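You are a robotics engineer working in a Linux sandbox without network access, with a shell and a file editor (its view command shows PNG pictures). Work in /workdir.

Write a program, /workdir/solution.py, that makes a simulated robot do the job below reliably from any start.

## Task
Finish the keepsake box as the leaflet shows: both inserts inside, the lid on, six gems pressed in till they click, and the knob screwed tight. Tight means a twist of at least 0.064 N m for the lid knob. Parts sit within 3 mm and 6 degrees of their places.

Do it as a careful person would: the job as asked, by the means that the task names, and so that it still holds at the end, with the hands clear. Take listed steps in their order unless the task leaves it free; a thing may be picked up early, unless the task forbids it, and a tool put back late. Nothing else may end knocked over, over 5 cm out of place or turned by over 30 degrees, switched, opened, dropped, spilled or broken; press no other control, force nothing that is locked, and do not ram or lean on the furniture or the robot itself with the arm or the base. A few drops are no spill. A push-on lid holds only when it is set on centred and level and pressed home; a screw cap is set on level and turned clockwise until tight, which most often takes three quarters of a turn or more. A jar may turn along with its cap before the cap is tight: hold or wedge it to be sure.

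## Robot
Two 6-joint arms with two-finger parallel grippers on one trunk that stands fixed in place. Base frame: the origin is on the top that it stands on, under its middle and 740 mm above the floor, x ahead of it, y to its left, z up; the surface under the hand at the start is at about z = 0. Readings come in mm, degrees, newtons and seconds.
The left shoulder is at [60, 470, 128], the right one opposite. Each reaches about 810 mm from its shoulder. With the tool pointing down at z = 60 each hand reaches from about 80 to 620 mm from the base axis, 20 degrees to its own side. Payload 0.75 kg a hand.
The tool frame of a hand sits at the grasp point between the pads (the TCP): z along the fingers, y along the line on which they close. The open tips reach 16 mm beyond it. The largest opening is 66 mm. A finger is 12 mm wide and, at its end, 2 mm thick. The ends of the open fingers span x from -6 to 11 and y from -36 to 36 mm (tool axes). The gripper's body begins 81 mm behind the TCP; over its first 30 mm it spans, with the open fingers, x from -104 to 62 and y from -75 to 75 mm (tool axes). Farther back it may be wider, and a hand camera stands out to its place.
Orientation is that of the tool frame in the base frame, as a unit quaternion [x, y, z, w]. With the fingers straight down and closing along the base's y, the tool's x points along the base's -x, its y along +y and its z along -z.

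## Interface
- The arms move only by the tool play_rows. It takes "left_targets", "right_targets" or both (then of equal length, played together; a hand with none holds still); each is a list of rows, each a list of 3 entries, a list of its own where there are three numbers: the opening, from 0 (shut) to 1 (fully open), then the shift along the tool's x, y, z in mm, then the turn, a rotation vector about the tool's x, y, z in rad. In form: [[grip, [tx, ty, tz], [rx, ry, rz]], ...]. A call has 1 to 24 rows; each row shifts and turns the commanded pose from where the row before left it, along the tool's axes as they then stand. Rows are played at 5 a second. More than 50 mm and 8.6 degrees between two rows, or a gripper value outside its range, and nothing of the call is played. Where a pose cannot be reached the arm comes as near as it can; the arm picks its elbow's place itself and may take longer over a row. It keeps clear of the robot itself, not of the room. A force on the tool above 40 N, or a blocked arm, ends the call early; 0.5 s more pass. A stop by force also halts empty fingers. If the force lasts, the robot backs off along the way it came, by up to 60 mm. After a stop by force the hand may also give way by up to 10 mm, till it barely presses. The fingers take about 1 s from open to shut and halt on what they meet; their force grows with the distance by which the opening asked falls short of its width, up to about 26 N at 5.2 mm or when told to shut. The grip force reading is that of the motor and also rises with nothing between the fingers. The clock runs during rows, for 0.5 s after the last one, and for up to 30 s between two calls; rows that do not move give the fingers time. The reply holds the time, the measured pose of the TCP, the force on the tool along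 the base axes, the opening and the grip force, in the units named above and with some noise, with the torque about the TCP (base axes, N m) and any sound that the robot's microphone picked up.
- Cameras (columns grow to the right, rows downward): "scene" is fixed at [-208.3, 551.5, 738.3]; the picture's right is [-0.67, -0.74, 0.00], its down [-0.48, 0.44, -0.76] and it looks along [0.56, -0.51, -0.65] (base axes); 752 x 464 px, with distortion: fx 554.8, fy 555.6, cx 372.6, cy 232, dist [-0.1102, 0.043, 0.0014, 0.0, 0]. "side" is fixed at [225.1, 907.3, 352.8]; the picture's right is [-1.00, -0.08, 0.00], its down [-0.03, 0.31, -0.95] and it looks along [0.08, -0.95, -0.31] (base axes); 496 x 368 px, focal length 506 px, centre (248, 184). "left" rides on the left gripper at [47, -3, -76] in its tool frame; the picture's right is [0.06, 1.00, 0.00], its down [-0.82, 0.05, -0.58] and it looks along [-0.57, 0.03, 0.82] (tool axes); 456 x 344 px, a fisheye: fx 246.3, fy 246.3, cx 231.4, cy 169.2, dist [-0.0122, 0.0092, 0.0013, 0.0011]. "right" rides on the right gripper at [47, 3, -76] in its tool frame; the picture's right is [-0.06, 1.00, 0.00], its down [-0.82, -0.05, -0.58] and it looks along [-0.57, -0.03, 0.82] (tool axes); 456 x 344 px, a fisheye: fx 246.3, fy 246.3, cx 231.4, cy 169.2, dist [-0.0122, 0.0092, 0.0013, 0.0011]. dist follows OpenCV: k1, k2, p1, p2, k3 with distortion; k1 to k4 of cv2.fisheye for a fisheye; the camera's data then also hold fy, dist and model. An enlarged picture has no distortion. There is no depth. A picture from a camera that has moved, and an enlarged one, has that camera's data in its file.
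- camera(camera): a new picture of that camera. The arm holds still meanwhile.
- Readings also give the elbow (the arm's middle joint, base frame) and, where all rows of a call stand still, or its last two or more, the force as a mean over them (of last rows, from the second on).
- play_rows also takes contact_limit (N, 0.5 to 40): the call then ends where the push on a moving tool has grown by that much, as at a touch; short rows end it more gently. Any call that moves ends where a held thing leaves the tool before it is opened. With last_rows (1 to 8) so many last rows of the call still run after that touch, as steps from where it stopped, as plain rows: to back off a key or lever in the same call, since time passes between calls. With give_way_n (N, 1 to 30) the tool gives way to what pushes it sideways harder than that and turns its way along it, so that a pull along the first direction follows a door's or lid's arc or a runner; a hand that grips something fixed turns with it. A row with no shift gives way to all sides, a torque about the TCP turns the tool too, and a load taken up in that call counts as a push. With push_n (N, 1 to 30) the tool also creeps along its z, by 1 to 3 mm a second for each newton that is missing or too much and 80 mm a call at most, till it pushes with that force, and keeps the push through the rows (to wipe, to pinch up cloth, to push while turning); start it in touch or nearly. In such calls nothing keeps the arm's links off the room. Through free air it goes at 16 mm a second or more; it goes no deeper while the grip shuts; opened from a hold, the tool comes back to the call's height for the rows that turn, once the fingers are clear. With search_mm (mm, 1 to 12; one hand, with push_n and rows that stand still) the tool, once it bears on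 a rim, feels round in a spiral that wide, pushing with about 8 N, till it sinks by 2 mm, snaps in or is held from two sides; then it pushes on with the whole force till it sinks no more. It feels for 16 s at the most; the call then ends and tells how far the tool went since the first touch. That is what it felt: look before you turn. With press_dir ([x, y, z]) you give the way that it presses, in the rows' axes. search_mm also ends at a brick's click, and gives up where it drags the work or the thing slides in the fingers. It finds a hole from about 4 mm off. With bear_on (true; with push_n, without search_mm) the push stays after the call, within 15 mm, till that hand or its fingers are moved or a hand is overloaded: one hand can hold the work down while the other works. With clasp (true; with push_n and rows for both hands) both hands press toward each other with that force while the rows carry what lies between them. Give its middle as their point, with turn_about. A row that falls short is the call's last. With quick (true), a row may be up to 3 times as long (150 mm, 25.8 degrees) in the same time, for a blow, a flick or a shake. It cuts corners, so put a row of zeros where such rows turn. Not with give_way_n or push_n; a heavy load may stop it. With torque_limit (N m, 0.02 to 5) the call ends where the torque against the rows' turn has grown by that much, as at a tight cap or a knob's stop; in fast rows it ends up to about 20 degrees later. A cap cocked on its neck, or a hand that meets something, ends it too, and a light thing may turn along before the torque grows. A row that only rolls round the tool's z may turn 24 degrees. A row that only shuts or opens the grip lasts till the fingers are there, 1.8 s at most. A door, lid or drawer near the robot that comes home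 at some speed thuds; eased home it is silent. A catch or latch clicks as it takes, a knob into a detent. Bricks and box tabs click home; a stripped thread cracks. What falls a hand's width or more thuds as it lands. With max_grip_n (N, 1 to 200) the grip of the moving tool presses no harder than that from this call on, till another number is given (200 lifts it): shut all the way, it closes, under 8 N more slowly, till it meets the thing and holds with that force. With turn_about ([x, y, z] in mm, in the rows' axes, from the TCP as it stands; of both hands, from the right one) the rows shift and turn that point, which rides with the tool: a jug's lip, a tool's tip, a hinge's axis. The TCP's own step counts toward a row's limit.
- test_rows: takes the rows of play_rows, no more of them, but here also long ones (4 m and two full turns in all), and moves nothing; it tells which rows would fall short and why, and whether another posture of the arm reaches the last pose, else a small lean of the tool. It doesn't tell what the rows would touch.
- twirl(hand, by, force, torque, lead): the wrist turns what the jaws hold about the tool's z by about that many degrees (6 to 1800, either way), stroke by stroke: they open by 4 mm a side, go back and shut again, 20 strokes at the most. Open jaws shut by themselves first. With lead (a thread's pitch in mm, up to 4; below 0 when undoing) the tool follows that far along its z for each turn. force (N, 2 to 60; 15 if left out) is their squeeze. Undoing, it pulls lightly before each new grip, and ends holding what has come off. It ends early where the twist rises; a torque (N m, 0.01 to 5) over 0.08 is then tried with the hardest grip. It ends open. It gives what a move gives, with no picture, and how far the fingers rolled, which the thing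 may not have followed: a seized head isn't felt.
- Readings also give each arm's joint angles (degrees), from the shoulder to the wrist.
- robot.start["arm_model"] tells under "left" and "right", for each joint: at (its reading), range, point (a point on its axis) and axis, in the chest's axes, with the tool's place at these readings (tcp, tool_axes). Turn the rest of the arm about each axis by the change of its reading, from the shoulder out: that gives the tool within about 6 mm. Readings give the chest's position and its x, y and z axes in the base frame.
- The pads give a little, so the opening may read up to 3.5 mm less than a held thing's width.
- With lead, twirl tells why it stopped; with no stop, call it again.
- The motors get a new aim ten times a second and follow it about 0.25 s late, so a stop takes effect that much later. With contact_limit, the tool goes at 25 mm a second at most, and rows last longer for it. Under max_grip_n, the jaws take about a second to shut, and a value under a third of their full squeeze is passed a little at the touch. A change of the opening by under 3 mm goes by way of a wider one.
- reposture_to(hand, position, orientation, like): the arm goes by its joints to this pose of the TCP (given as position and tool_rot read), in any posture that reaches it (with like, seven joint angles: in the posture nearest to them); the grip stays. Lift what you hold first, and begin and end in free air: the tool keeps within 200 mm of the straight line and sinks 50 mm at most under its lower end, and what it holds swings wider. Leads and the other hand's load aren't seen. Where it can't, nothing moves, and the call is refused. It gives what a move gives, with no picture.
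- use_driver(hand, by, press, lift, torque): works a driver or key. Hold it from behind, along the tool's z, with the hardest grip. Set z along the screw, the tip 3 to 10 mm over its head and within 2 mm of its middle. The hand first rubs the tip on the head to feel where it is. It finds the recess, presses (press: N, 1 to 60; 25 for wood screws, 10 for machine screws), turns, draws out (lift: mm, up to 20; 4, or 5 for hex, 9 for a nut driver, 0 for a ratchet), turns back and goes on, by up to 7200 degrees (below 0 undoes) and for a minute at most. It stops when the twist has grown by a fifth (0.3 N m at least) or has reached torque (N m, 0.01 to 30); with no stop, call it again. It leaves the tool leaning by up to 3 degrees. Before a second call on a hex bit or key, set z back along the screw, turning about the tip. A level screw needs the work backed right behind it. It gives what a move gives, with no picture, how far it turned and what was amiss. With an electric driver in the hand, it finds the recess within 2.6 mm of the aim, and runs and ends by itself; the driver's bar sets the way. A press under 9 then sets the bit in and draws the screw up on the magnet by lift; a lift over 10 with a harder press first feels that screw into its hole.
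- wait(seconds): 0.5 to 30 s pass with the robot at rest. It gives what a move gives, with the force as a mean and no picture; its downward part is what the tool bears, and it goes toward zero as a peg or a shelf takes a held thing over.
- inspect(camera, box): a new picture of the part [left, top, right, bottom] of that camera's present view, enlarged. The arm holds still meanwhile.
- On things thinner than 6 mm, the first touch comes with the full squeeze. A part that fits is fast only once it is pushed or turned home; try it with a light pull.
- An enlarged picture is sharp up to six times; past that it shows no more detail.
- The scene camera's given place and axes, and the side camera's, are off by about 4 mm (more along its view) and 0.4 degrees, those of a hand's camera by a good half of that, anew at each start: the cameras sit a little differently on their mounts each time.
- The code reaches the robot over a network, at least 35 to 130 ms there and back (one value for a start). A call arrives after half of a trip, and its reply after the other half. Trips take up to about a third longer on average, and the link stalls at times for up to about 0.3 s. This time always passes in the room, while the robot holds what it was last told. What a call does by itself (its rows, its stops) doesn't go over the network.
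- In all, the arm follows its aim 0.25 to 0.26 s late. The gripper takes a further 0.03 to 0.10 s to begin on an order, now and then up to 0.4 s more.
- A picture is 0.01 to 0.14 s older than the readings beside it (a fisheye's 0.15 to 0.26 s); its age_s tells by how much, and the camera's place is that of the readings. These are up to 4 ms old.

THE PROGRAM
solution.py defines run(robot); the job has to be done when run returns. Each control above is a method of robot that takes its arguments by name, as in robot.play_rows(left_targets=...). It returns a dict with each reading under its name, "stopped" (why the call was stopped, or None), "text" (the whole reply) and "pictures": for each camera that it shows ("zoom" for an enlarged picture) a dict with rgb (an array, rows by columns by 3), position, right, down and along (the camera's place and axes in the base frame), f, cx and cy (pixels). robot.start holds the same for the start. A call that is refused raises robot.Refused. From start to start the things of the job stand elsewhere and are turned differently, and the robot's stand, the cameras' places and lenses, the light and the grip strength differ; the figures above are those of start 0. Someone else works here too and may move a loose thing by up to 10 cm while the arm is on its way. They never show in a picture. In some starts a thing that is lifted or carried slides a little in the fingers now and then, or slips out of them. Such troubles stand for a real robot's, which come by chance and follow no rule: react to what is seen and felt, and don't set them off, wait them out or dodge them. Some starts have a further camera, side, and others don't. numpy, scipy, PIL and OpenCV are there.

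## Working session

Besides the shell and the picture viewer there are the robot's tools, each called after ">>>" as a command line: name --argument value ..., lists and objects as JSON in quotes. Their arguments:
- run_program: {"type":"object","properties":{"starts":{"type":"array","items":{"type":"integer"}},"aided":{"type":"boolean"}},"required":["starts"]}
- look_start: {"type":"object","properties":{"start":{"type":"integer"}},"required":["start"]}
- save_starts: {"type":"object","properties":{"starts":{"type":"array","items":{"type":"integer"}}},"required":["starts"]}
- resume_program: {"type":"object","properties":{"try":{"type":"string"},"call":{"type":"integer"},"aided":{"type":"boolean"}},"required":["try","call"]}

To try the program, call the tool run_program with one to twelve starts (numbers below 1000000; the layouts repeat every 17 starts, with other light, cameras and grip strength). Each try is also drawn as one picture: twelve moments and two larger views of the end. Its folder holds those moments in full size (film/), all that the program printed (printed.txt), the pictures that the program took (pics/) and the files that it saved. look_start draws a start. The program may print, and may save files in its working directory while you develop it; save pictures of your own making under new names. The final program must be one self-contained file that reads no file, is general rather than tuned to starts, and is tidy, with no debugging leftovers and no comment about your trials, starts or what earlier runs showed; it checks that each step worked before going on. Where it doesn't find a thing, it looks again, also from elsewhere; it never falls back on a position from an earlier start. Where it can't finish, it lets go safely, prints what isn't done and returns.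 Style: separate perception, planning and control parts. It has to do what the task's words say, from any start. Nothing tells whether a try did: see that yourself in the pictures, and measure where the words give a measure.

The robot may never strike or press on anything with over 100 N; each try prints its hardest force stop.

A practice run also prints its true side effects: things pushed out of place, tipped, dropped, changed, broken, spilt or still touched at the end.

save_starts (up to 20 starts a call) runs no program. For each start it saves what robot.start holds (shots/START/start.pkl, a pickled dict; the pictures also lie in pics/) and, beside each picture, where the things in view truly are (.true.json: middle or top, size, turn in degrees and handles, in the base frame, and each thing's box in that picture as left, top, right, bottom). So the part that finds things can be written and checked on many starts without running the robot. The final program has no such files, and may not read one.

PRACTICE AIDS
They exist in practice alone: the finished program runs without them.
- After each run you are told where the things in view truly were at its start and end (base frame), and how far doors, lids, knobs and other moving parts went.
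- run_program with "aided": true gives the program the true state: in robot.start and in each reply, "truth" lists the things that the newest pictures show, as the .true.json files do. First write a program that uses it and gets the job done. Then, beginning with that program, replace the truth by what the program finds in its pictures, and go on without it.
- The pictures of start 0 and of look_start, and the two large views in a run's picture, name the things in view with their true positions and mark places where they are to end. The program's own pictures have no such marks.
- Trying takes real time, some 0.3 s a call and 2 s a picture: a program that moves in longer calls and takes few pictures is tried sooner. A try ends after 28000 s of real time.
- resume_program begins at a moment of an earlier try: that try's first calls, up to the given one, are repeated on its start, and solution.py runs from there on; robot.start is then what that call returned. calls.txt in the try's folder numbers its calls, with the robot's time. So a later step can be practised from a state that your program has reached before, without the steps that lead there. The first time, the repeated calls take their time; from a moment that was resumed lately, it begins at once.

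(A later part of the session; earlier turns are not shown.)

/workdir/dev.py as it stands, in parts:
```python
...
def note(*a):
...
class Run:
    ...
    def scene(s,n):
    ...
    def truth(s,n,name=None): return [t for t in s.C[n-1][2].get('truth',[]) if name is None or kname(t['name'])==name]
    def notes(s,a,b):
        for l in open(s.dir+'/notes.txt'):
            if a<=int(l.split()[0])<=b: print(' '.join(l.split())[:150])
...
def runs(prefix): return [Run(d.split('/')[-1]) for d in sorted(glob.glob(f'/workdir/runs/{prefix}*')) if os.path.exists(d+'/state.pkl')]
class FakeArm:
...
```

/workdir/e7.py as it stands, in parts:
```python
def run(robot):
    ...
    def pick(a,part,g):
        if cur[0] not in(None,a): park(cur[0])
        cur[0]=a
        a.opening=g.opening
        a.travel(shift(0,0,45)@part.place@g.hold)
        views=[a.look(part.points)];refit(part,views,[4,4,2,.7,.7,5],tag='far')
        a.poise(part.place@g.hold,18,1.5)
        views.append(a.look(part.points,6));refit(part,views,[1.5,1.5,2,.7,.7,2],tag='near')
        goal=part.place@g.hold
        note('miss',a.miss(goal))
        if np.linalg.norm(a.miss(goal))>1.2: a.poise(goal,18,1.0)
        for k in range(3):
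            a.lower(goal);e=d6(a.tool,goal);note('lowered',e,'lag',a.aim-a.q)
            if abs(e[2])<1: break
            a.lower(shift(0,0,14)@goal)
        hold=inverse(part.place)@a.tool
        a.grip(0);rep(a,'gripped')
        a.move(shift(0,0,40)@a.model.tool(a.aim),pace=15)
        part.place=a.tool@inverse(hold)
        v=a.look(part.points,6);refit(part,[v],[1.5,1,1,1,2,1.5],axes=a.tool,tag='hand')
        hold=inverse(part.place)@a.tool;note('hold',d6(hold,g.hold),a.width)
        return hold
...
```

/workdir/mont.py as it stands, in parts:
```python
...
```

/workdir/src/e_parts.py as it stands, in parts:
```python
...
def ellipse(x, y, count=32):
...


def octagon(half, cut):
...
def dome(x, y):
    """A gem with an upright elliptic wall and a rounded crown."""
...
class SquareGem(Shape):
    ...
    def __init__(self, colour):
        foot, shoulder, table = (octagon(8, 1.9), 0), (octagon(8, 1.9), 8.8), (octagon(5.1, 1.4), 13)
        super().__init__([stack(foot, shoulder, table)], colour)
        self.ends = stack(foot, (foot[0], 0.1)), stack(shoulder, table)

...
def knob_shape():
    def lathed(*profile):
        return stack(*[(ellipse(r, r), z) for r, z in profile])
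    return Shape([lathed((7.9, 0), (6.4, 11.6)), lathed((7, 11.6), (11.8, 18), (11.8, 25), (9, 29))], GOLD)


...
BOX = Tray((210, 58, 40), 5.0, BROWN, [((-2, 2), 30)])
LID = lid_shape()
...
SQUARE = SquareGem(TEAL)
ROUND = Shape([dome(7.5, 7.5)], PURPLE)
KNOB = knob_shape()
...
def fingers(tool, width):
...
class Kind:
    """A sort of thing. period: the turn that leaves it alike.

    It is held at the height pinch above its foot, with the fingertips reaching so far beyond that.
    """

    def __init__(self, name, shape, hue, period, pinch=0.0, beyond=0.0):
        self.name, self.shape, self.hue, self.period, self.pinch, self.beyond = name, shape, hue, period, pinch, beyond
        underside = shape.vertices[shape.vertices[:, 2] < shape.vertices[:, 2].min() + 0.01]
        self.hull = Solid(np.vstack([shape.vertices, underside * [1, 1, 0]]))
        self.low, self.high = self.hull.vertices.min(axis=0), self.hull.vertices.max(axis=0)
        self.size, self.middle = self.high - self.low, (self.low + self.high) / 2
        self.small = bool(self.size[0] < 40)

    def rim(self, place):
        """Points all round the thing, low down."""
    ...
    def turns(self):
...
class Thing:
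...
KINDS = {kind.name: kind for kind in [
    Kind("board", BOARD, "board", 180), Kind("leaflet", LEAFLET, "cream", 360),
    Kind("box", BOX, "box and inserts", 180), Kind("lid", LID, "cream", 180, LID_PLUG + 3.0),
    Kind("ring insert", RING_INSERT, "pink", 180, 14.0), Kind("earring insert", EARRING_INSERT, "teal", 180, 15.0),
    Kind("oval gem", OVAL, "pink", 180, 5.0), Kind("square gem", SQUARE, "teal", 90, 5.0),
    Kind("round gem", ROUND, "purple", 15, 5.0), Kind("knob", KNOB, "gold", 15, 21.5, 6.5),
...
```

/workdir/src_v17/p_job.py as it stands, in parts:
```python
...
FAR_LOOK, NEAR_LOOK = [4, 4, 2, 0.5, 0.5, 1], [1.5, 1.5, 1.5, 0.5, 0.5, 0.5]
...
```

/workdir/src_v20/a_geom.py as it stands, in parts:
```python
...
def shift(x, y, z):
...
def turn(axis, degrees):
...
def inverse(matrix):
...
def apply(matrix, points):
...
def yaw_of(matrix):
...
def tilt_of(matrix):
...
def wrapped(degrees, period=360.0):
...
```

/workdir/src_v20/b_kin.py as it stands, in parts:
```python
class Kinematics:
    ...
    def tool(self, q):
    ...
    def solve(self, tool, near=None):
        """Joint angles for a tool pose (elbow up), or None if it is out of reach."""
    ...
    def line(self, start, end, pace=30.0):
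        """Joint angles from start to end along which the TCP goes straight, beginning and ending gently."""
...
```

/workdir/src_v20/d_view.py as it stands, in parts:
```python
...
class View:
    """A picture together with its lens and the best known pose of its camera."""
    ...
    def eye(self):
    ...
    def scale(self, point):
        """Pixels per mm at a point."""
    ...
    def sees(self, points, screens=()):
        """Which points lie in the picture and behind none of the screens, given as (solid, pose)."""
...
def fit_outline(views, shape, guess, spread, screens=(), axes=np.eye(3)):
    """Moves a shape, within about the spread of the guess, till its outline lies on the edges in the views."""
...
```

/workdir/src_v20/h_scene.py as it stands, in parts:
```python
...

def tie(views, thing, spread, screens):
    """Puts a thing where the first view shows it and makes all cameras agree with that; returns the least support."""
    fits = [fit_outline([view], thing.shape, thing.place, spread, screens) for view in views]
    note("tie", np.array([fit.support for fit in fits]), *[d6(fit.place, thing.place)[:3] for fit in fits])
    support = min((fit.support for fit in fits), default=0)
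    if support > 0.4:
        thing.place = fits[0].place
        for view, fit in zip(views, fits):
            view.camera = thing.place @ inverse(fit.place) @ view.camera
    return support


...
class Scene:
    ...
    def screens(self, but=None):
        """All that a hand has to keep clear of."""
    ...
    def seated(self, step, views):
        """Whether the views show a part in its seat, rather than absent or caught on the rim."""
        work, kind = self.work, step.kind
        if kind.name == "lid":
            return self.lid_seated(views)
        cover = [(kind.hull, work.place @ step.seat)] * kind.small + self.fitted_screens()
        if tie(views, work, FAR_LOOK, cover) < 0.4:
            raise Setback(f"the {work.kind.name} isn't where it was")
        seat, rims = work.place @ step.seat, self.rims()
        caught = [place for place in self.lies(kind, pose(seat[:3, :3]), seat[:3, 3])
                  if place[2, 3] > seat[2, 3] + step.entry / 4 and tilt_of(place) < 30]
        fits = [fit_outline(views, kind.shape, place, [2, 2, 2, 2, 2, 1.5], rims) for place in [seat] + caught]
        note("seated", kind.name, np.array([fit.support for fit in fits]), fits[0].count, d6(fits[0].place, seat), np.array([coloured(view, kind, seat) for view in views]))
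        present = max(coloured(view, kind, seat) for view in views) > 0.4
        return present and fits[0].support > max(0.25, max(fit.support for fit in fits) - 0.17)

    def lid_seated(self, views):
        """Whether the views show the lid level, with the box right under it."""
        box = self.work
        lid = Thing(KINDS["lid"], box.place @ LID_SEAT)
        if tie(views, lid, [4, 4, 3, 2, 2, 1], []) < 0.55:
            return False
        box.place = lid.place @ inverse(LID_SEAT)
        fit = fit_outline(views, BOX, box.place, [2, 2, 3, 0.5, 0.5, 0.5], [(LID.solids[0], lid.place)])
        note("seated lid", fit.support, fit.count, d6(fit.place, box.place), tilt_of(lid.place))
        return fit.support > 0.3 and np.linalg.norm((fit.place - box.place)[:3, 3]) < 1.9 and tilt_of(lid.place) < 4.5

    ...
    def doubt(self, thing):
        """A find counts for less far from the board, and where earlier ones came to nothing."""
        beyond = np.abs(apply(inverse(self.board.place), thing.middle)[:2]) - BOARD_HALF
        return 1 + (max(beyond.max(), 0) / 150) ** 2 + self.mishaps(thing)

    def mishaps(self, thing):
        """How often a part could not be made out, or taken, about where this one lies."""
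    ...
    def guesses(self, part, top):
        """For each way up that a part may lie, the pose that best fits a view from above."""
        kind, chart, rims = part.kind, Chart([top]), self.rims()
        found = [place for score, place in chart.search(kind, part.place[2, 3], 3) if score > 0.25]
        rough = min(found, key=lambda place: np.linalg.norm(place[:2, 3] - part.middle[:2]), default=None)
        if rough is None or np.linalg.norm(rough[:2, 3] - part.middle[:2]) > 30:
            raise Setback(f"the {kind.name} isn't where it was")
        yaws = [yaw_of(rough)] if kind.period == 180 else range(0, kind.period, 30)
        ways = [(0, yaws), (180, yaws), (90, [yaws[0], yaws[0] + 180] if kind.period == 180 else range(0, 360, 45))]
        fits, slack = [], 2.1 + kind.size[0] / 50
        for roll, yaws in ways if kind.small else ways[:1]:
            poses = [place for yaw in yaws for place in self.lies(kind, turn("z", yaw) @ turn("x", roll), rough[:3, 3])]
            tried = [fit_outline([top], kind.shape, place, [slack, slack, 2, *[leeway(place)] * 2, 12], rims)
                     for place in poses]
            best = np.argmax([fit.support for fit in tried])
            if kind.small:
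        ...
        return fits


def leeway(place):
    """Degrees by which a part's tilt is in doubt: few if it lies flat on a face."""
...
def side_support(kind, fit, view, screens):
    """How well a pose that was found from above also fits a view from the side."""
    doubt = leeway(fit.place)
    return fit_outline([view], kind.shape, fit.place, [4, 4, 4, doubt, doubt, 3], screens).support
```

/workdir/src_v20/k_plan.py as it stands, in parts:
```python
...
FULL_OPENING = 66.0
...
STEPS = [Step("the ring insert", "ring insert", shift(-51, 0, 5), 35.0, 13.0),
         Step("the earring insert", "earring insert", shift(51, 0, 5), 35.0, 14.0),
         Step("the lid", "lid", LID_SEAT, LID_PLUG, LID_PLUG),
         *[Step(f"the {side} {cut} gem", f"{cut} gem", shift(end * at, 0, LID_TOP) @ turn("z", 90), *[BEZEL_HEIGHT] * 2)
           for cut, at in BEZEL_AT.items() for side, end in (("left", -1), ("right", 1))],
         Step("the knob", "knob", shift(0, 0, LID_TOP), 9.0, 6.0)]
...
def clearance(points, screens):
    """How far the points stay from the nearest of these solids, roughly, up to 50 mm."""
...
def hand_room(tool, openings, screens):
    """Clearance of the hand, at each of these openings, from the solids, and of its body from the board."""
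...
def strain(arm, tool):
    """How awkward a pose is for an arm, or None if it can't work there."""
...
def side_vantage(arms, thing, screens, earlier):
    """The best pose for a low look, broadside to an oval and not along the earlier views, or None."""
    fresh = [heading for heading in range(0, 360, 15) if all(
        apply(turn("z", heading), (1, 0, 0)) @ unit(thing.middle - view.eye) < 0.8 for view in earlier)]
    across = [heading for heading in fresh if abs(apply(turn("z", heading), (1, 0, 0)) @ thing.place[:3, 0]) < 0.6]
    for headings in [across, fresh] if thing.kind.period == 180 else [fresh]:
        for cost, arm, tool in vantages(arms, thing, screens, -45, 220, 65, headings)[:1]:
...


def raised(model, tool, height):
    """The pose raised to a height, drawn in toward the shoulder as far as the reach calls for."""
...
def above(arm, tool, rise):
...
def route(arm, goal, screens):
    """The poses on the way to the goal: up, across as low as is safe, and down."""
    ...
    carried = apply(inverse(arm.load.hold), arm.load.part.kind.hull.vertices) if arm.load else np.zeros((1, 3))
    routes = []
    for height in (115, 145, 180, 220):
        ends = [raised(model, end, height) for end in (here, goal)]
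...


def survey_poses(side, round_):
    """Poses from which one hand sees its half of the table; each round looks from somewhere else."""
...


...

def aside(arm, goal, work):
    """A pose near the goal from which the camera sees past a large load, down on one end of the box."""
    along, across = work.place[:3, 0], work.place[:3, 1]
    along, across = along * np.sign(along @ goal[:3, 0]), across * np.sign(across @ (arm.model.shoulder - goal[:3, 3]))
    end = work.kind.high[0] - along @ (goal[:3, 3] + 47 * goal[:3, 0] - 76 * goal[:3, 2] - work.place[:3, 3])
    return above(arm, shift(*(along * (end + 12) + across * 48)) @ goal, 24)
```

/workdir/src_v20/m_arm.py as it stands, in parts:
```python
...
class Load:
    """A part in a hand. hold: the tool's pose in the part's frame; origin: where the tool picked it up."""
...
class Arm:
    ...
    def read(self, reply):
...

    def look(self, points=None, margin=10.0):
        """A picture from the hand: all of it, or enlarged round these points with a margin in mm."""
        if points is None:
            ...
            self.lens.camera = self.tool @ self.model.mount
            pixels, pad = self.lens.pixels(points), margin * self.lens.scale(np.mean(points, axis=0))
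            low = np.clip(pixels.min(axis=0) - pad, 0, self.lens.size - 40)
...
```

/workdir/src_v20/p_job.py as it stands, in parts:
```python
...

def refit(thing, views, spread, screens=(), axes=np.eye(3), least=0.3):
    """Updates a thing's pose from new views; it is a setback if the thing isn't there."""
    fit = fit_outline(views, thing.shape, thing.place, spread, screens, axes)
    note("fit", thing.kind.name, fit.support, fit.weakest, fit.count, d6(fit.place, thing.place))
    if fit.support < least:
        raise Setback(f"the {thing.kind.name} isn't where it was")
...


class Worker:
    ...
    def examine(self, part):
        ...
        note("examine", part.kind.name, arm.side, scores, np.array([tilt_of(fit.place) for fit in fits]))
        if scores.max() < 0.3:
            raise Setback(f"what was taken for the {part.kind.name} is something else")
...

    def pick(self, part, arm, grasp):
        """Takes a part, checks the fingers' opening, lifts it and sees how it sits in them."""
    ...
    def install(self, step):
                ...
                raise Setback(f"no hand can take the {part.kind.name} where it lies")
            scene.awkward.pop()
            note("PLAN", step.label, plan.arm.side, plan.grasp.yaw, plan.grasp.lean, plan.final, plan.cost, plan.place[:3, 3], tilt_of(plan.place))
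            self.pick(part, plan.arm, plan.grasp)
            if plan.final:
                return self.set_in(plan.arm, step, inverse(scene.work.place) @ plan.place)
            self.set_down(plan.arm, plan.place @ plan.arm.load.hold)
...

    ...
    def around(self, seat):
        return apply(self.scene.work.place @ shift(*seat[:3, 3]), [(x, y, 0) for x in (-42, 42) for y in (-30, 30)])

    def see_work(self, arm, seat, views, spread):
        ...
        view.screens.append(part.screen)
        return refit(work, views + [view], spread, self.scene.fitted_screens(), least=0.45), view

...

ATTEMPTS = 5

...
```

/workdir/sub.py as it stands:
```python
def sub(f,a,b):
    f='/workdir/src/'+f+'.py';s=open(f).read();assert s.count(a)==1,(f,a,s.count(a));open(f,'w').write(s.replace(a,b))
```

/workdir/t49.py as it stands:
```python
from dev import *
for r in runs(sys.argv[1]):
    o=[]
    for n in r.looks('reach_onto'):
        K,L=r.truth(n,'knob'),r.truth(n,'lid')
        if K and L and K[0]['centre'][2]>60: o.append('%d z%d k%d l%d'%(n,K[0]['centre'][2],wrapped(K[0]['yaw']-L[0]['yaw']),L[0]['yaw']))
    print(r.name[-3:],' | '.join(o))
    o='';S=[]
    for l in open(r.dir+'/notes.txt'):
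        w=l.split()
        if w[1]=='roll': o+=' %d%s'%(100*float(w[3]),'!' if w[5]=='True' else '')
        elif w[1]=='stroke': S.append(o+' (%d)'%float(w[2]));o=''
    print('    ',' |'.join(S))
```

```bash
cd /workdir && export OMP_NUM_THREADS=1; python3 - <<'E'
from sub import sub
with open('src/d_view.py','a') as f: f.write('''

def best_fit(views, shape, guess, shifts, spread, screens=(), axes=np.eye(3)):
    """The best of the fits that begin at these shifts from the guess; the nearer ones are preferred."""
    fits = [fit_outline(views, shape, shift(*offset) @ guess, spread, screens, axes) for offset in shifts]
    return fits[np.argmax([fit.support + fit.weakest for fit in fits] - 0.012 * np.linalg.norm(shifts, axis=1))]


def fit_long(views, shape, guess, spread, screens=(), axes=np.eye(3)):
    """The fit of a long thing. Only its ends fix it lengthwise, so it begins at several places along that way."""
    shifts = np.outer(np.linspace(-3.5, 3.5, 5) * spread[0], guess[:3, 0])
    return best_fit(views, shape, guess, shifts, spread, screens, axes)
''')
sub('e_parts','''        foot, shoulder, table = (octagon(8, 1.9), 0), (octagon(8, 1.9), 8.8), (octagon(5.1, 1.4), 13)''','''        foot, shoulder, table = (octagon(7.8, 1.9), 0), (octagon(7.8, 1.9), 8.8), (octagon(4.9, 1.4), 13)''')
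sub('e_parts','dome(7.5, 7.5)','dome(7.3, 7.3)')
sub('e_parts','''lathed((7.9, 0), (6.4, 11.6)), lathed((7, 11.6), (11.8, 18), (11.8, 25), (9, 29))''','''lathed((7.7, 0), (6.2, 11.6)), lathed((6.8, 11.6), (11.6, 18), (11.6, 25), (8.8, 29))''')
sub('e_parts','''    It is held at the height pinch above its foot, with the fingertips reaching so far beyond that.
''','''    It is held at the height pinch above its foot, with the fingertips reaching so far beyond that.
    A fit of its outline with less support than least is taken for something else.
''')
sub('e_parts','''        self.small = bool(self.size[0] < 40)
''','''        self.small = bool(self.size[0] < 40)
        self.least = 0.22 if self.small else 0.52 if name == "lid" else 0.4
''')
sub('h_scene','''    fits = [fit_outline([view], thing.shape, thing.place, spread, screens) for view in views]
    note("tie"''','''    fits = [fit_long([view], thing.shape, thing.place, spread, screens) for view in views]
    note("tie"''')
sub('h_scene','''    if support > 0.4:
        thing.place''','''    if support > thing.kind.least:
        thing.place''')
sub('h_scene','''def tie(views, thing, spread, screens):
    """Puts a thing where the first view shows it and makes all cameras agree with that; returns the least support."""''','''def tie(views, thing, spread, screens):
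    """Puts a thing where the first view shows it and makes all cameras agree with that; tells whether all show it."""''')
sub('h_scene','''    support = min((fit.support for fit in fits), default=0)
    if support > thing.kind.least:
        thing.place = fits[0].place
        for view, fit in zip(views, fits):
            view.camera = thing.place @ inverse(fit.place) @ view.camera
    return support''','''    if min((fit.support for fit in fits), default=0) < thing.kind.least:
        return False
    thing.place = fits[0].place
    for view, fit in zip(views, fits):
        view.camera = thing.place @ inverse(fit.place) @ view.camera
    return True''')
sub('h_scene','if tie(views, work, FAR_LOOK, cover) < 0.4:','if not tie(views, work, FAR_LOOK, cover):')
sub('h_scene','if tie(views, lid, [4, 4, 3, 2, 2, 1], []) < 0.55:','if not tie(views, lid, [4, 4, 3, 2, 2, 1], []):')
sub('h_scene','''fits[0].support > max(0.25, max(fit.support for fit in fits) - 0.17)''','''fits[0].support > max(0.5 if kind.small else 0.25, max(fit.support for fit in fits) - 0.17)''')
sub('h_scene','''fit = fit_outline(views, BOX, box.place, [2, 2, 3, 0.5, 0.5, 0.5], [(LID.solids[0], lid.place)])''','''fit = fit_long(views, BOX, box.place, [2, 2, 3, 0.5, 0.5, 0.5], [(LID.solids[0], lid.place)])''')
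sub('h_scene','return fit.support > 0.3 and np.linalg.norm((fit.place - box.place)[:3, 3]) < 1.9 and tilt_of(lid.place) < 4.5','return fit.support > 0.45 and np.linalg.norm((fit.place - box.place)[:3, 3]) < 2.3 and tilt_of(lid.place) < 4.5')
sub('h_scene','''        yaws = [yaw_of(rough)] if''','''        if not kind.small:
            rough = fit_long([top], kind.shape, rough, [7, 4, 5, 2, 2, 4], rims).place
        yaws = [yaw_of(rough)] if''')
sub('h_scene','''    doubt = leeway(fit.place)
    return fit_outline([view], kind.shape, fit.place, [4, 4, 4, doubt, doubt, 3], screens).support''','''    doubt, shifts = leeway(fit.place), np.array([(0, 0), *ellipse(5, 5, 4)]) @ view.camera[:3, :2].T
    return best_fit([view], kind.shape, fit.place, shifts, [3, 3, 3, doubt, doubt, 3], screens).support''')
sub('h_scene','** 2 + self.mishaps(thing)','** 2 + self.mishaps(thing) / 2')
sub('k_plan','''    """The best pose for a low look, broadside to an oval and not along the earlier views, or None."""''','''    """The best pose for a low look from a new side, or None: broadside to an oval, and askew to a square."""''')
sub('k_plan','''    across = [heading for heading in fresh if abs(apply(turn("z", heading), (1, 0, 0)) @ thing.place[:3, 0]) < 0.6]
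    for headings in [across, fresh] if thing.kind.period == 180 else [fresh]:''','''    period, yaw = thing.kind.period, np.degrees(np.arctan2(*thing.place[1::-1, 0]))
    low, high = {180: (53, 90), 90: (17, 36)}.get(period, (0, 90))
    for headings in [heading for heading in fresh if low <= abs(wrapped(heading - yaw, period)) <= high], fresh:''')
s=open('src/k_plan.py').read()
a=s.index('    routes = []\n');b=s.index('def survey_poses')
s=s[:a]+'''    routes = [(-np.inf, [goal])]
    for height, ahead in ((115, 0), (145, 0), (180, 0), (220, 0), (160, 70)):
        ends = [raised(model, shift(ahead * (end[0, 3] < 250), 0, 0) @ end, height) for end in (here, goal)]
        angles = [model.solve(end) for end in ends]
        if all(q is not None and model.room(q) > 2 for q in angles):
            tools = [model.tool(q) for q in model.line(*angles)]
            room = min(min(hand_room(tool, (FULL_OPENING,), screens), clearance(apply(tool, carried), screens)) for tool in tools)
            vias = [via for via, end in zip(ends, (here, goal)) if np.linalg.norm((via - end)[:3, 3]) > 5]
            routes.append((room - height / 50 - ahead / 10, vias + [goal]))
            if room > 15:
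                break
    note("route", height, max(r[0] for r in routes)) if height > 115 else None
    return max(routes, key=lambda route: route[0])[1]


'''+s[b:]
a=s.index('def aside')
s=s[:a]+'''def aside(arm, goal, work):
    """A pose near the goal from which the camera sees best past a large load, down on the ends of the box."""
    lens, load, across = arm.lens, arm.load, work.place[:3, 1]
    across = 48 * across * np.sign(across @ (arm.model.shoulder - goal[:3, 3]))
    ends = apply(work.place, [(x, y, BOX.height) for x in (-113, -105, -97, 97, 105, 113) for y in range(-28, 29, 4)])

    def worth(tool):
        lens.camera = tool @ arm.model.mount
        seen = ends[lens.sees(ends, fingers(tool, arm.width) + [(load.part.kind.hull, tool @ inverse(load.hold))])]
        return sum(lens.scale(point) ** 2 for point in seen) * (strain(arm, tool) is not None)

    return max((above(arm, shift(*(across + along * work.place[:3, 0])) @ goal, 24)
                for along in sorted(range(-90, 91, 15), key=abs)), key=worth)
'''
open('src/k_plan.py','w').write(s)
sub('m_arm','''    def look(self, points=None, margin=10.0):
        """A picture from the hand: all of it, or enlarged round these points with a margin in mm."""''','''    def look(self, points=None):
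        """A picture from the hand: all of it, or enlarged to these points and 20 mm round them."""''')
sub('m_arm','margin * self.lens.scale','20 * self.lens.scale')
sub('p_job','''def refit(thing, views, spread, screens=(), axes=np.eye(3), least=0.3):''','''def refit(thing, views, spread, screens=(), axes=np.eye(3)):''')
sub('p_job','''    fit = fit_outline(views, thing.shape, thing.place, spread, screens, axes)
''','''    fit = (fit_outline if thing.kind.small else fit_long)(views, thing.shape, thing.place, spread, screens, axes)
''')
sub('p_job','if fit.support < least:','if fit.support < thing.kind.least:')
sub('p_job','if scores.max() < 0.3:','if scores.max() < max(part.kind.least, 0.35):')
s=open('src/p_job.py').read()
import re
s=re.sub(r'look\(part.points, \d+\)','look(part.points)',s).replace(', least=0.45)',')').replace('for x in (-42, 42) for y in (-30, 30)','for x in (-32, 32) for y in (-20, 20)').replace('ATTEMPTS = 5','ATTEMPTS = 7')
s=s.replace('''            scene.awkward.pop()
''','').replace('''            self.pick(part, plan.arm, plan.grasp)
''','''            self.pick(part, plan.arm, plan.grasp)
            scene.awkward.pop()
''')
open('src/p_job.py','w').write(s)
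E
./mk.sh; cat > t66.py <<'E'
from dev import *
import time
for r in runs(sys.argv[1])+runs(sys.argv[2])[:int(sys.argv[3])]:
    ns=sorted(r.S);out=[]
    for i,n in enumerate(ns[:-1]):
        e=r.S[n]
        if e['by']=='see_work' and e['work'][0]=='box' and r.S[ns[i-1]]['by']=='pick':
            sc=r.scene(n);v=r.view(n);kind=KINDS[e['load'][0]];hold=r.S[ns[i+1]]['load'][1] if r.S[ns[i+1]]['load'] else e['load'][1];v.screens.append((kind.hull,v.tool@inverse(hold)))
            f=fit_long([v],BOX,sc.work.place,FAR_LOOK);g=fit_outline([v],BOX,sc.work.place,FAR_LOOK)
            a=FakeArm(r,n,e['side']);a.lens=View(r.st['pictures'][e['side']]);a.width=e['width'];a.load=Load(Thing(kind,None),None,hold,None,0)
            step=[s for s in STEPS if s.kind is kind][0];seat=min([shift(-4*np.sign(step.seat[0,3]),0,step.entry)@step.seat@t for t in kind.turns()],key=lambda s:np.abs((sc.work.place@s@hold-v.tool)[:3,:3]).sum())
            goal=sc.work.place@seat@hold;new=aside(a,goal,sc.work);ax=sc.work.place[:3,0]*np.sign(sc.work.place[:3,0]@goal[:3,0])
            out.append('%s w%.2f>%.2f d%.1f al%.0f>%.0f'%(kind.name[0],g.weakest,f.weakest,np.linalg.norm((f.place-g.place)[:3,3]),(v.tool-goal)[:3,3]@ax,(new-goal)[:3,3]@ax))
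        if e['by']=='sits' and r.S[ns[i-1]]['by']=='sits' and e['work'][0]=='box' and len(e['fitted'])==2:
            sc=r.scene(ns[i-1]);out.append('LID %s'%sc.seated(STEPS[2],[r.view(ns[i-1]),r.view(n)]))
    print(r.name[-3:],' | '.join(out),flush=True)
E
python3 t66.py 020 019 0 > /tmp/a1.txt & python3 t66.py 019 019 0; wait; cat /tmp/a1.txt
```

```text
t68 r w0.60>0.60 d0.0 al23>15 | e w0.59>0.59 d0.0 al24>15 | l w0.53>0.53 d0.0 al74>90 | LID True
t69 r w0.59>0.59 d0.0 al23>15 | e w0.42>0.42 d0.0 al6>15 | l w0.51>0.51 d0.0 al74>90 | LID True
t71 r w0.68>0.68 d0.0 al20>15 | e w0.67>0.67 d0.0 al26>15 | l w0.66>0.66 d0.0 al74>75 | LID True
t74 r w0.55>0.55 d0.0 al21>15 | e w0.69>0.69 d0.0 al26>15 | l w0.54>0.54 d0.0 al73>90 | LID True
t76 r w0.56>0.56 d0.0 al22>15 | e w0.51>0.51 d0.0 al28>15 | l w0.50>0.50 d0.0 al72>75 | LID True
t77 r w0.68>0.68 d0.0 al26>15 | e w0.75>0.75 d0.0 al26>15 | l w0.66>0.66 d0.0 al54>60 | LID True
t79 r w0.63>0.63 d0.0 al-1>15 | e w0.51>0.51 d0.0 al28>15 | l w0.75>0.75 d0.0 al40>60 | LID True
t83 r w0.59>0.59 d0.0 al24>15 | e w0.57>0.57 d0.0 al7>15 | l w0.54>0.54 d0.0 al73>90 | LID True
101 r w0.75>0.75 d0.0 al21>15 | e w0.38>0.55 d3.4 al8>15 | l w0.58>0.58 d0.0 al72>75 | LID False | LID False | l w0.63>0.63 d0.0 al74>75 | LID True
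t85 r w0.59>0.59 d0.0 al26>15 | e w0.58>0.58 d0.0 al22>15 | l w0.61>0.61 d0.0 al74>90 | LID True
t86 r w0.58>0.58 d0.0 al25>15 | e w0.54>0.54 d0.0 al7>15 | l w0.55>0.55 d0.0 al74>75 | LID True
t87 r w0.62>0.62 d0.0 al24>15 | e w0.47>0.47 d0.0 al28>15 | l w0.55>0.55 d0.0 al75>75 | LID True
t90 r w0.59>0.59 d0.0 al21>15 | e w0.60>0.60 d0.0 al28>15 | l w0.79>0.79 d0.0 al78>75 | LID True
t92 r w0.00>0.00 d0.0 al70>-15 | r w0.00>0.00 d0.0 al70>-15 | r w0.68>0.68 d0.0 al64>-0 | e w0.57>0.78 d6.0 al80>-90 | l w0.29>0.61 d9.0 al73>75 | LID False | LID False
t96 r w0.56>0.56 d0.0 al-0>15 | e w0.59>0.59 d0.0 al27>15 | l w0.68>0.68 d0.0 al41>75 | LID True
t97 r w0.51>0.51 d0.0 al21>15 | e w0.50>0.50 d0.0 al8>30 | l w0.53>0.53 d0.0 al74>75 | LID True
t98 r w0.63>0.63 d0.0 al21>15 | e w0.40>0.51 d4.0 al6>15 | l w0.56>0.56 d0.0 al69>90 | LID True
t99 r w0.64>0.64 d0.0 al24>15 | e w0.49>0.49 d0.0 al5>15 | l w0.51>0.51 d0.0 al73>75 | LID True
```

```bash
cd /workdir && export OMP_NUM_THREADS=1; python3 - <<'E'
from sub import sub
sub('k_plan','''        return sum(lens.scale(point) ** 2 for point in seen) * (strain(arm, tool) is not None)''','''        detour = np.linalg.norm((tool - goal)[:3, 3])
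        return sum(lens.scale(point) ** 2 for point in seen) / (detour + 100) * (strain(arm, tool) is not None)''')
sub('k_plan','''    return max((above(arm, shift(*(across + along * work.place[:3, 0])) @ goal, 24)
                for along in sorted(range(-90, 91, 15), key=abs)), key=worth)''','''    offsets = [across + along * work.place[:3, 0] for along in sorted(range(-90, 91, 15), key=abs)]
    return max((above(arm, shift(*offset) @ goal, 24) for offset in offsets), key=worth)''')
E
cat > t67.py <<'E'
from dev import *
for r in runs(sys.argv[1]):
    L=[l.split() for l in open(r.dir+'/notes.txt') if 'SEATED?' in l];ns=sorted(r.S);bad=[]
    for w in L:
        n=int(w[0]);k=[i for i,x in enumerate(w) if x in('True','False')][0];label=' '.join(w[2:k]);step=[s for s in STEPS if s.label==label][0];i=ns.index(n)
        V=[r.view(m) for m in ns[i-1:i+1] if r.S[m]['by']=='sits'];sc=r.scene(n)
        try: v=sc.seated(step,V)
        except Setback as e: v=str(e)
        if str(v)!=w[k]: bad.append((n,label,v,' '.join(w[k:])))
    print(r.name[-3:],len(L),bad,flush=True)
E
python3 t67.py 020 > /tmp/a1.txt & python3 t67.py 019; wait; cat /tmp/a1.txt; python3 t49.py 020 | cut -c1-220 | tail -22
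```

```text
t68 16 []
t69 16 []
t71 10 []
t74 11 []
t76 10 []
t77 11 []
t79 13 []
t83 10 []
101 15 []
t85 7 []
t86 8 []
t87 21 []
t90 11 []
t92 14 [(274, 'the lid', np.False_, 'True [326.0, 90.0, 57.0] 2 -91.00')]
t96 8 []
t97 11 [(180, 'the left oval gem', np.False_, 'True [320.0, 129.0, 67.0] 6 62.00'), (221, 'the left oval gem', np.False_, 'True [317.0, 128.0, 66.0] 15 62.00')]
t98 10 []
t99 12 []
101 863 z74 k-52 l89 | 891 z73 k-5 l89 | 916 z72 k41 l89 | 942 z71 k95 l88
      18 18 15 15 15 15 16 15 13 14 16 15 20 16 15 15 14 17 12 13 20 (313) | 11 11 15 16 22 17 16 19 16 18 17 13 16 (313) | 12 18 16 16 15 18 17 14 16 16 28 24 20 (313) | 44 40 27 (42)
t85 490 z74 k104 l89 | 514 z73 k154 l89 | 539 z72 k-158 l89
      14 16 14 13 13 12 13 14 13 15 12 17 10 12 14 15 16 13 14 (310) | 10 15 13 17 23 16 12 18 18 16 11 9 14 (310) | 12 15 12 12 15 14 15 14 15 15 25 40 38 (309)
t86 486 z74 k-77 l-89 | 511 z73 k-31 l-89 | 539 z72 k14 l-89 | 565 z71 k82 l-90
      9 14 12 15 13 12 12 12 9 14 11 13 14 12 11 15 18 12 8 (314) | 8 8 12 14 9 14 9 10 11 13 8 12 (314) | 13 12 8 11 17 14 12 13 14 11 2 36 (315) | 39 31 (15)
t87 994 z74 k69 l-91 | 1023 z73 k112 l-91 | 1050 z72 k157 l-91
      16 13 14 10 13 17 6 9 7 16 19 12 15 11 13 18 9 12 6 11 (316) | 16 11 11 15 8 22 17 17 17 16 17 9 9 12 (317) | 13 10 12 12 14 14 16 11 10 11 21 30 27 (312)
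t90 670 z74 k-149 l-90 | 698 z73 k-101 l-90 | 725 z72 k-56 l-90
      14 15 13 15 17 14 11 11 14 18 14 18 15 13 12 14 13 11 15 15 (312) | 18 12 8 13 16 12 12 10 14 15 14 12 (312) | 13 14 14 14 17 16 14 11 16 17 25 44 36 (312)
t92 713 z77 k102 l-91 | 739 z76 k150 l-91 | 764 z75 k-166 l-91
      15 14 11 14 14 12 17 17 12 15 13 18 18 12 15 17 13 13 14 (313) | 10 14 14 15 17 16 18 19 16 17 15 12 12 (313) | 9 16 10 15 9 18 19 17 12 16 22 20 34 (312)
t96 568 z73 k-61 l90 | 593 z73 k-16 l90 | 619 z72 k30 l90
      18 14 16 11 17 15 15 15 17 13 11 16 14 17 16 15 13 18 14 14 (315) | 15 13 15 18 18 18 17 16 15 14 14 20 (315) | 18 13 15 16 16 16 15 16 17 17 28 28 27 (293)
t97 632 z74 k11 l-90 | 660 z73 k57 l-90 | 686 z72 k103 l-91 | 710 z71 k162 l-91
      19 16 19 12 16 16 18 20 14 16 20 17 19 17 11 13 17 15 14 14 18 (314) | 18 20 16 17 16 21 23 11 14 10 15 12 18 (314) | 10 11 15 17 18 15 18 17 15 17 20 31 (313) | 23 40 (15)
t98 654 z74 k-120 l90 | 685 z73 k-78 l90 | 713 z72 k-33 l90
      16 11 15 19 15 18 17 12 21 18 18 21 24 21 24 20 19 20 20 19 16 17 16 20 (315) | 15 19 23 22 22 21 20 21 19 16 16 18 14 (315) | 13 23 17 19 19 22 19 14 14 24 28 32 28 (293)
t99 719 z74 k69 l90 | 746 z73 k115 l90 | 770 z72 k162 l90 | 796 z71 k-139 l90
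      6 7 9 5 6 12 3 13 8 9 9 8 12 11 12 11 12 9 (313) | 6 10 8 9 7 10 9 12 11 9 9 9 (312) | 9 12 6 9 6 7 3 11 10 10 16 20 16 (312) | 24 (7)
```

```bash
cd /workdir && export OMP_NUM_THREADS=1; cat > t68.py <<'E'
from dev import *
import re
ends={'85':-2,'86':-9,'90':-76,'92':164,'96':-163,'97':71,'98':123,'99':-51,'01':-178,'87':123}
for r in runs('020'):
    ns=sorted(r.S);n0=[n for n in ns if r.S[n]['by']=='see_work'][-1];Y=[r.truth(n,'knob')[0]['yaw'] for n in ns if n==n0 or n>n0 and r.S[n]['by']=='reach_onto']+[ends[r.name[-2:]]]
    d=[(a-b+20)%360-20 for a,b in zip(Y,Y[1:])]
    R=[l.split() for l in open(r.dir+'/notes.txt') if ' roll ' in l]
    print(r.name[-3:],d,sum(d),' '.join('%.0f:%.0f'%(float(w[2]),100*float(w[3])) for w in R[-6:]))
E
python3 t68.py
```

```text
101 [145.0, 313.0, 314.0, 307.0, 1.0] 1080.0 143:29 151:24 159:20 -128:44 -119:40 -111:27
t85 [165.0, 310.0, 312.0, 293.0] 1080.0 65:14 92:15 119:15 146:25 154:40 159:38
t86 [159.0, 314.0, 315.0, 293.0, 1.0] 1082.0 87:14 114:11 141:2 159:36 -147:39 -140:31
t87 [144.0, 317.0, 315.0, 303.0] 1079.0 59:11 86:10 113:11 140:21 147:30 155:27
t90 [164.0, 312.0, 315.0, 290.0] 1081.0 63:11 90:16 117:17 144:25 152:44 159:36
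t92 [154.0, 312.0, 316.0, 299.0] 1081.0 62:17 89:12 116:16 143:22 150:20 158:34
t96 [169.0, 315.0, 314.0, 283.0] 1081.0 41:16 68:17 95:17 122:28 130:29 138:27
t97 [151.0, 314.0, 315.0, 301.0, 0.0] 1081.0 88:15 116:17 142:20 159:31 -147:23 -139:40
t98 [154.0, 318.0, 315.0, 294.0] 1081.0 60:14 87:14 114:24 122:28 129:32 137:29
t99 [151.0, 314.0, 313.0, 301.0, 2.0] 1081.0 90:10 117:10 143:16 151:20 159:16 -146:24
```

```bash
cd /workdir && ./mk.sh && python3 undef.py solution.py | tail -20; wc -l src/*.py solution.py; cat mk.sh
```

```text
unused local foot in find_loose
unused local slack in guesses
unused local roll in guesses
unused local half in hand_points
unused local inner in hand_points
unused local outer in hand_points
unused local seat in fitters
unused local cost in takes
unused local work in seat_vantages
unused local earlier in side_vantage
unused local yaw in side_vantage
unused local low in side_vantage
unused local high in side_vantage
unused local mirror in survey_poses
unused local out in survey_poses
unused local twist in survey_poses
unused local change in glide
unused globals set()
unused methods []
unused attrs set()
    67 src/a_geom.py
    91 src/b_kin.py
   241 src/d_view.py
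   267 src/e_parts.py
    71 src/f_calib.py
   110 src/g_find.py
   264 src/h_scene.py
   341 src/k_plan.py
   223 src/m_arm.py
   343 src/p_job.py
  2066 solution.py
  4084 total
#!/bin/bash
# mk.sh [extra.py] : development build with the recorder
cd /workdir; cat src/[a-y]_*.py $1 rec.py > solution.py; python3 -m py_compile solution.py
```

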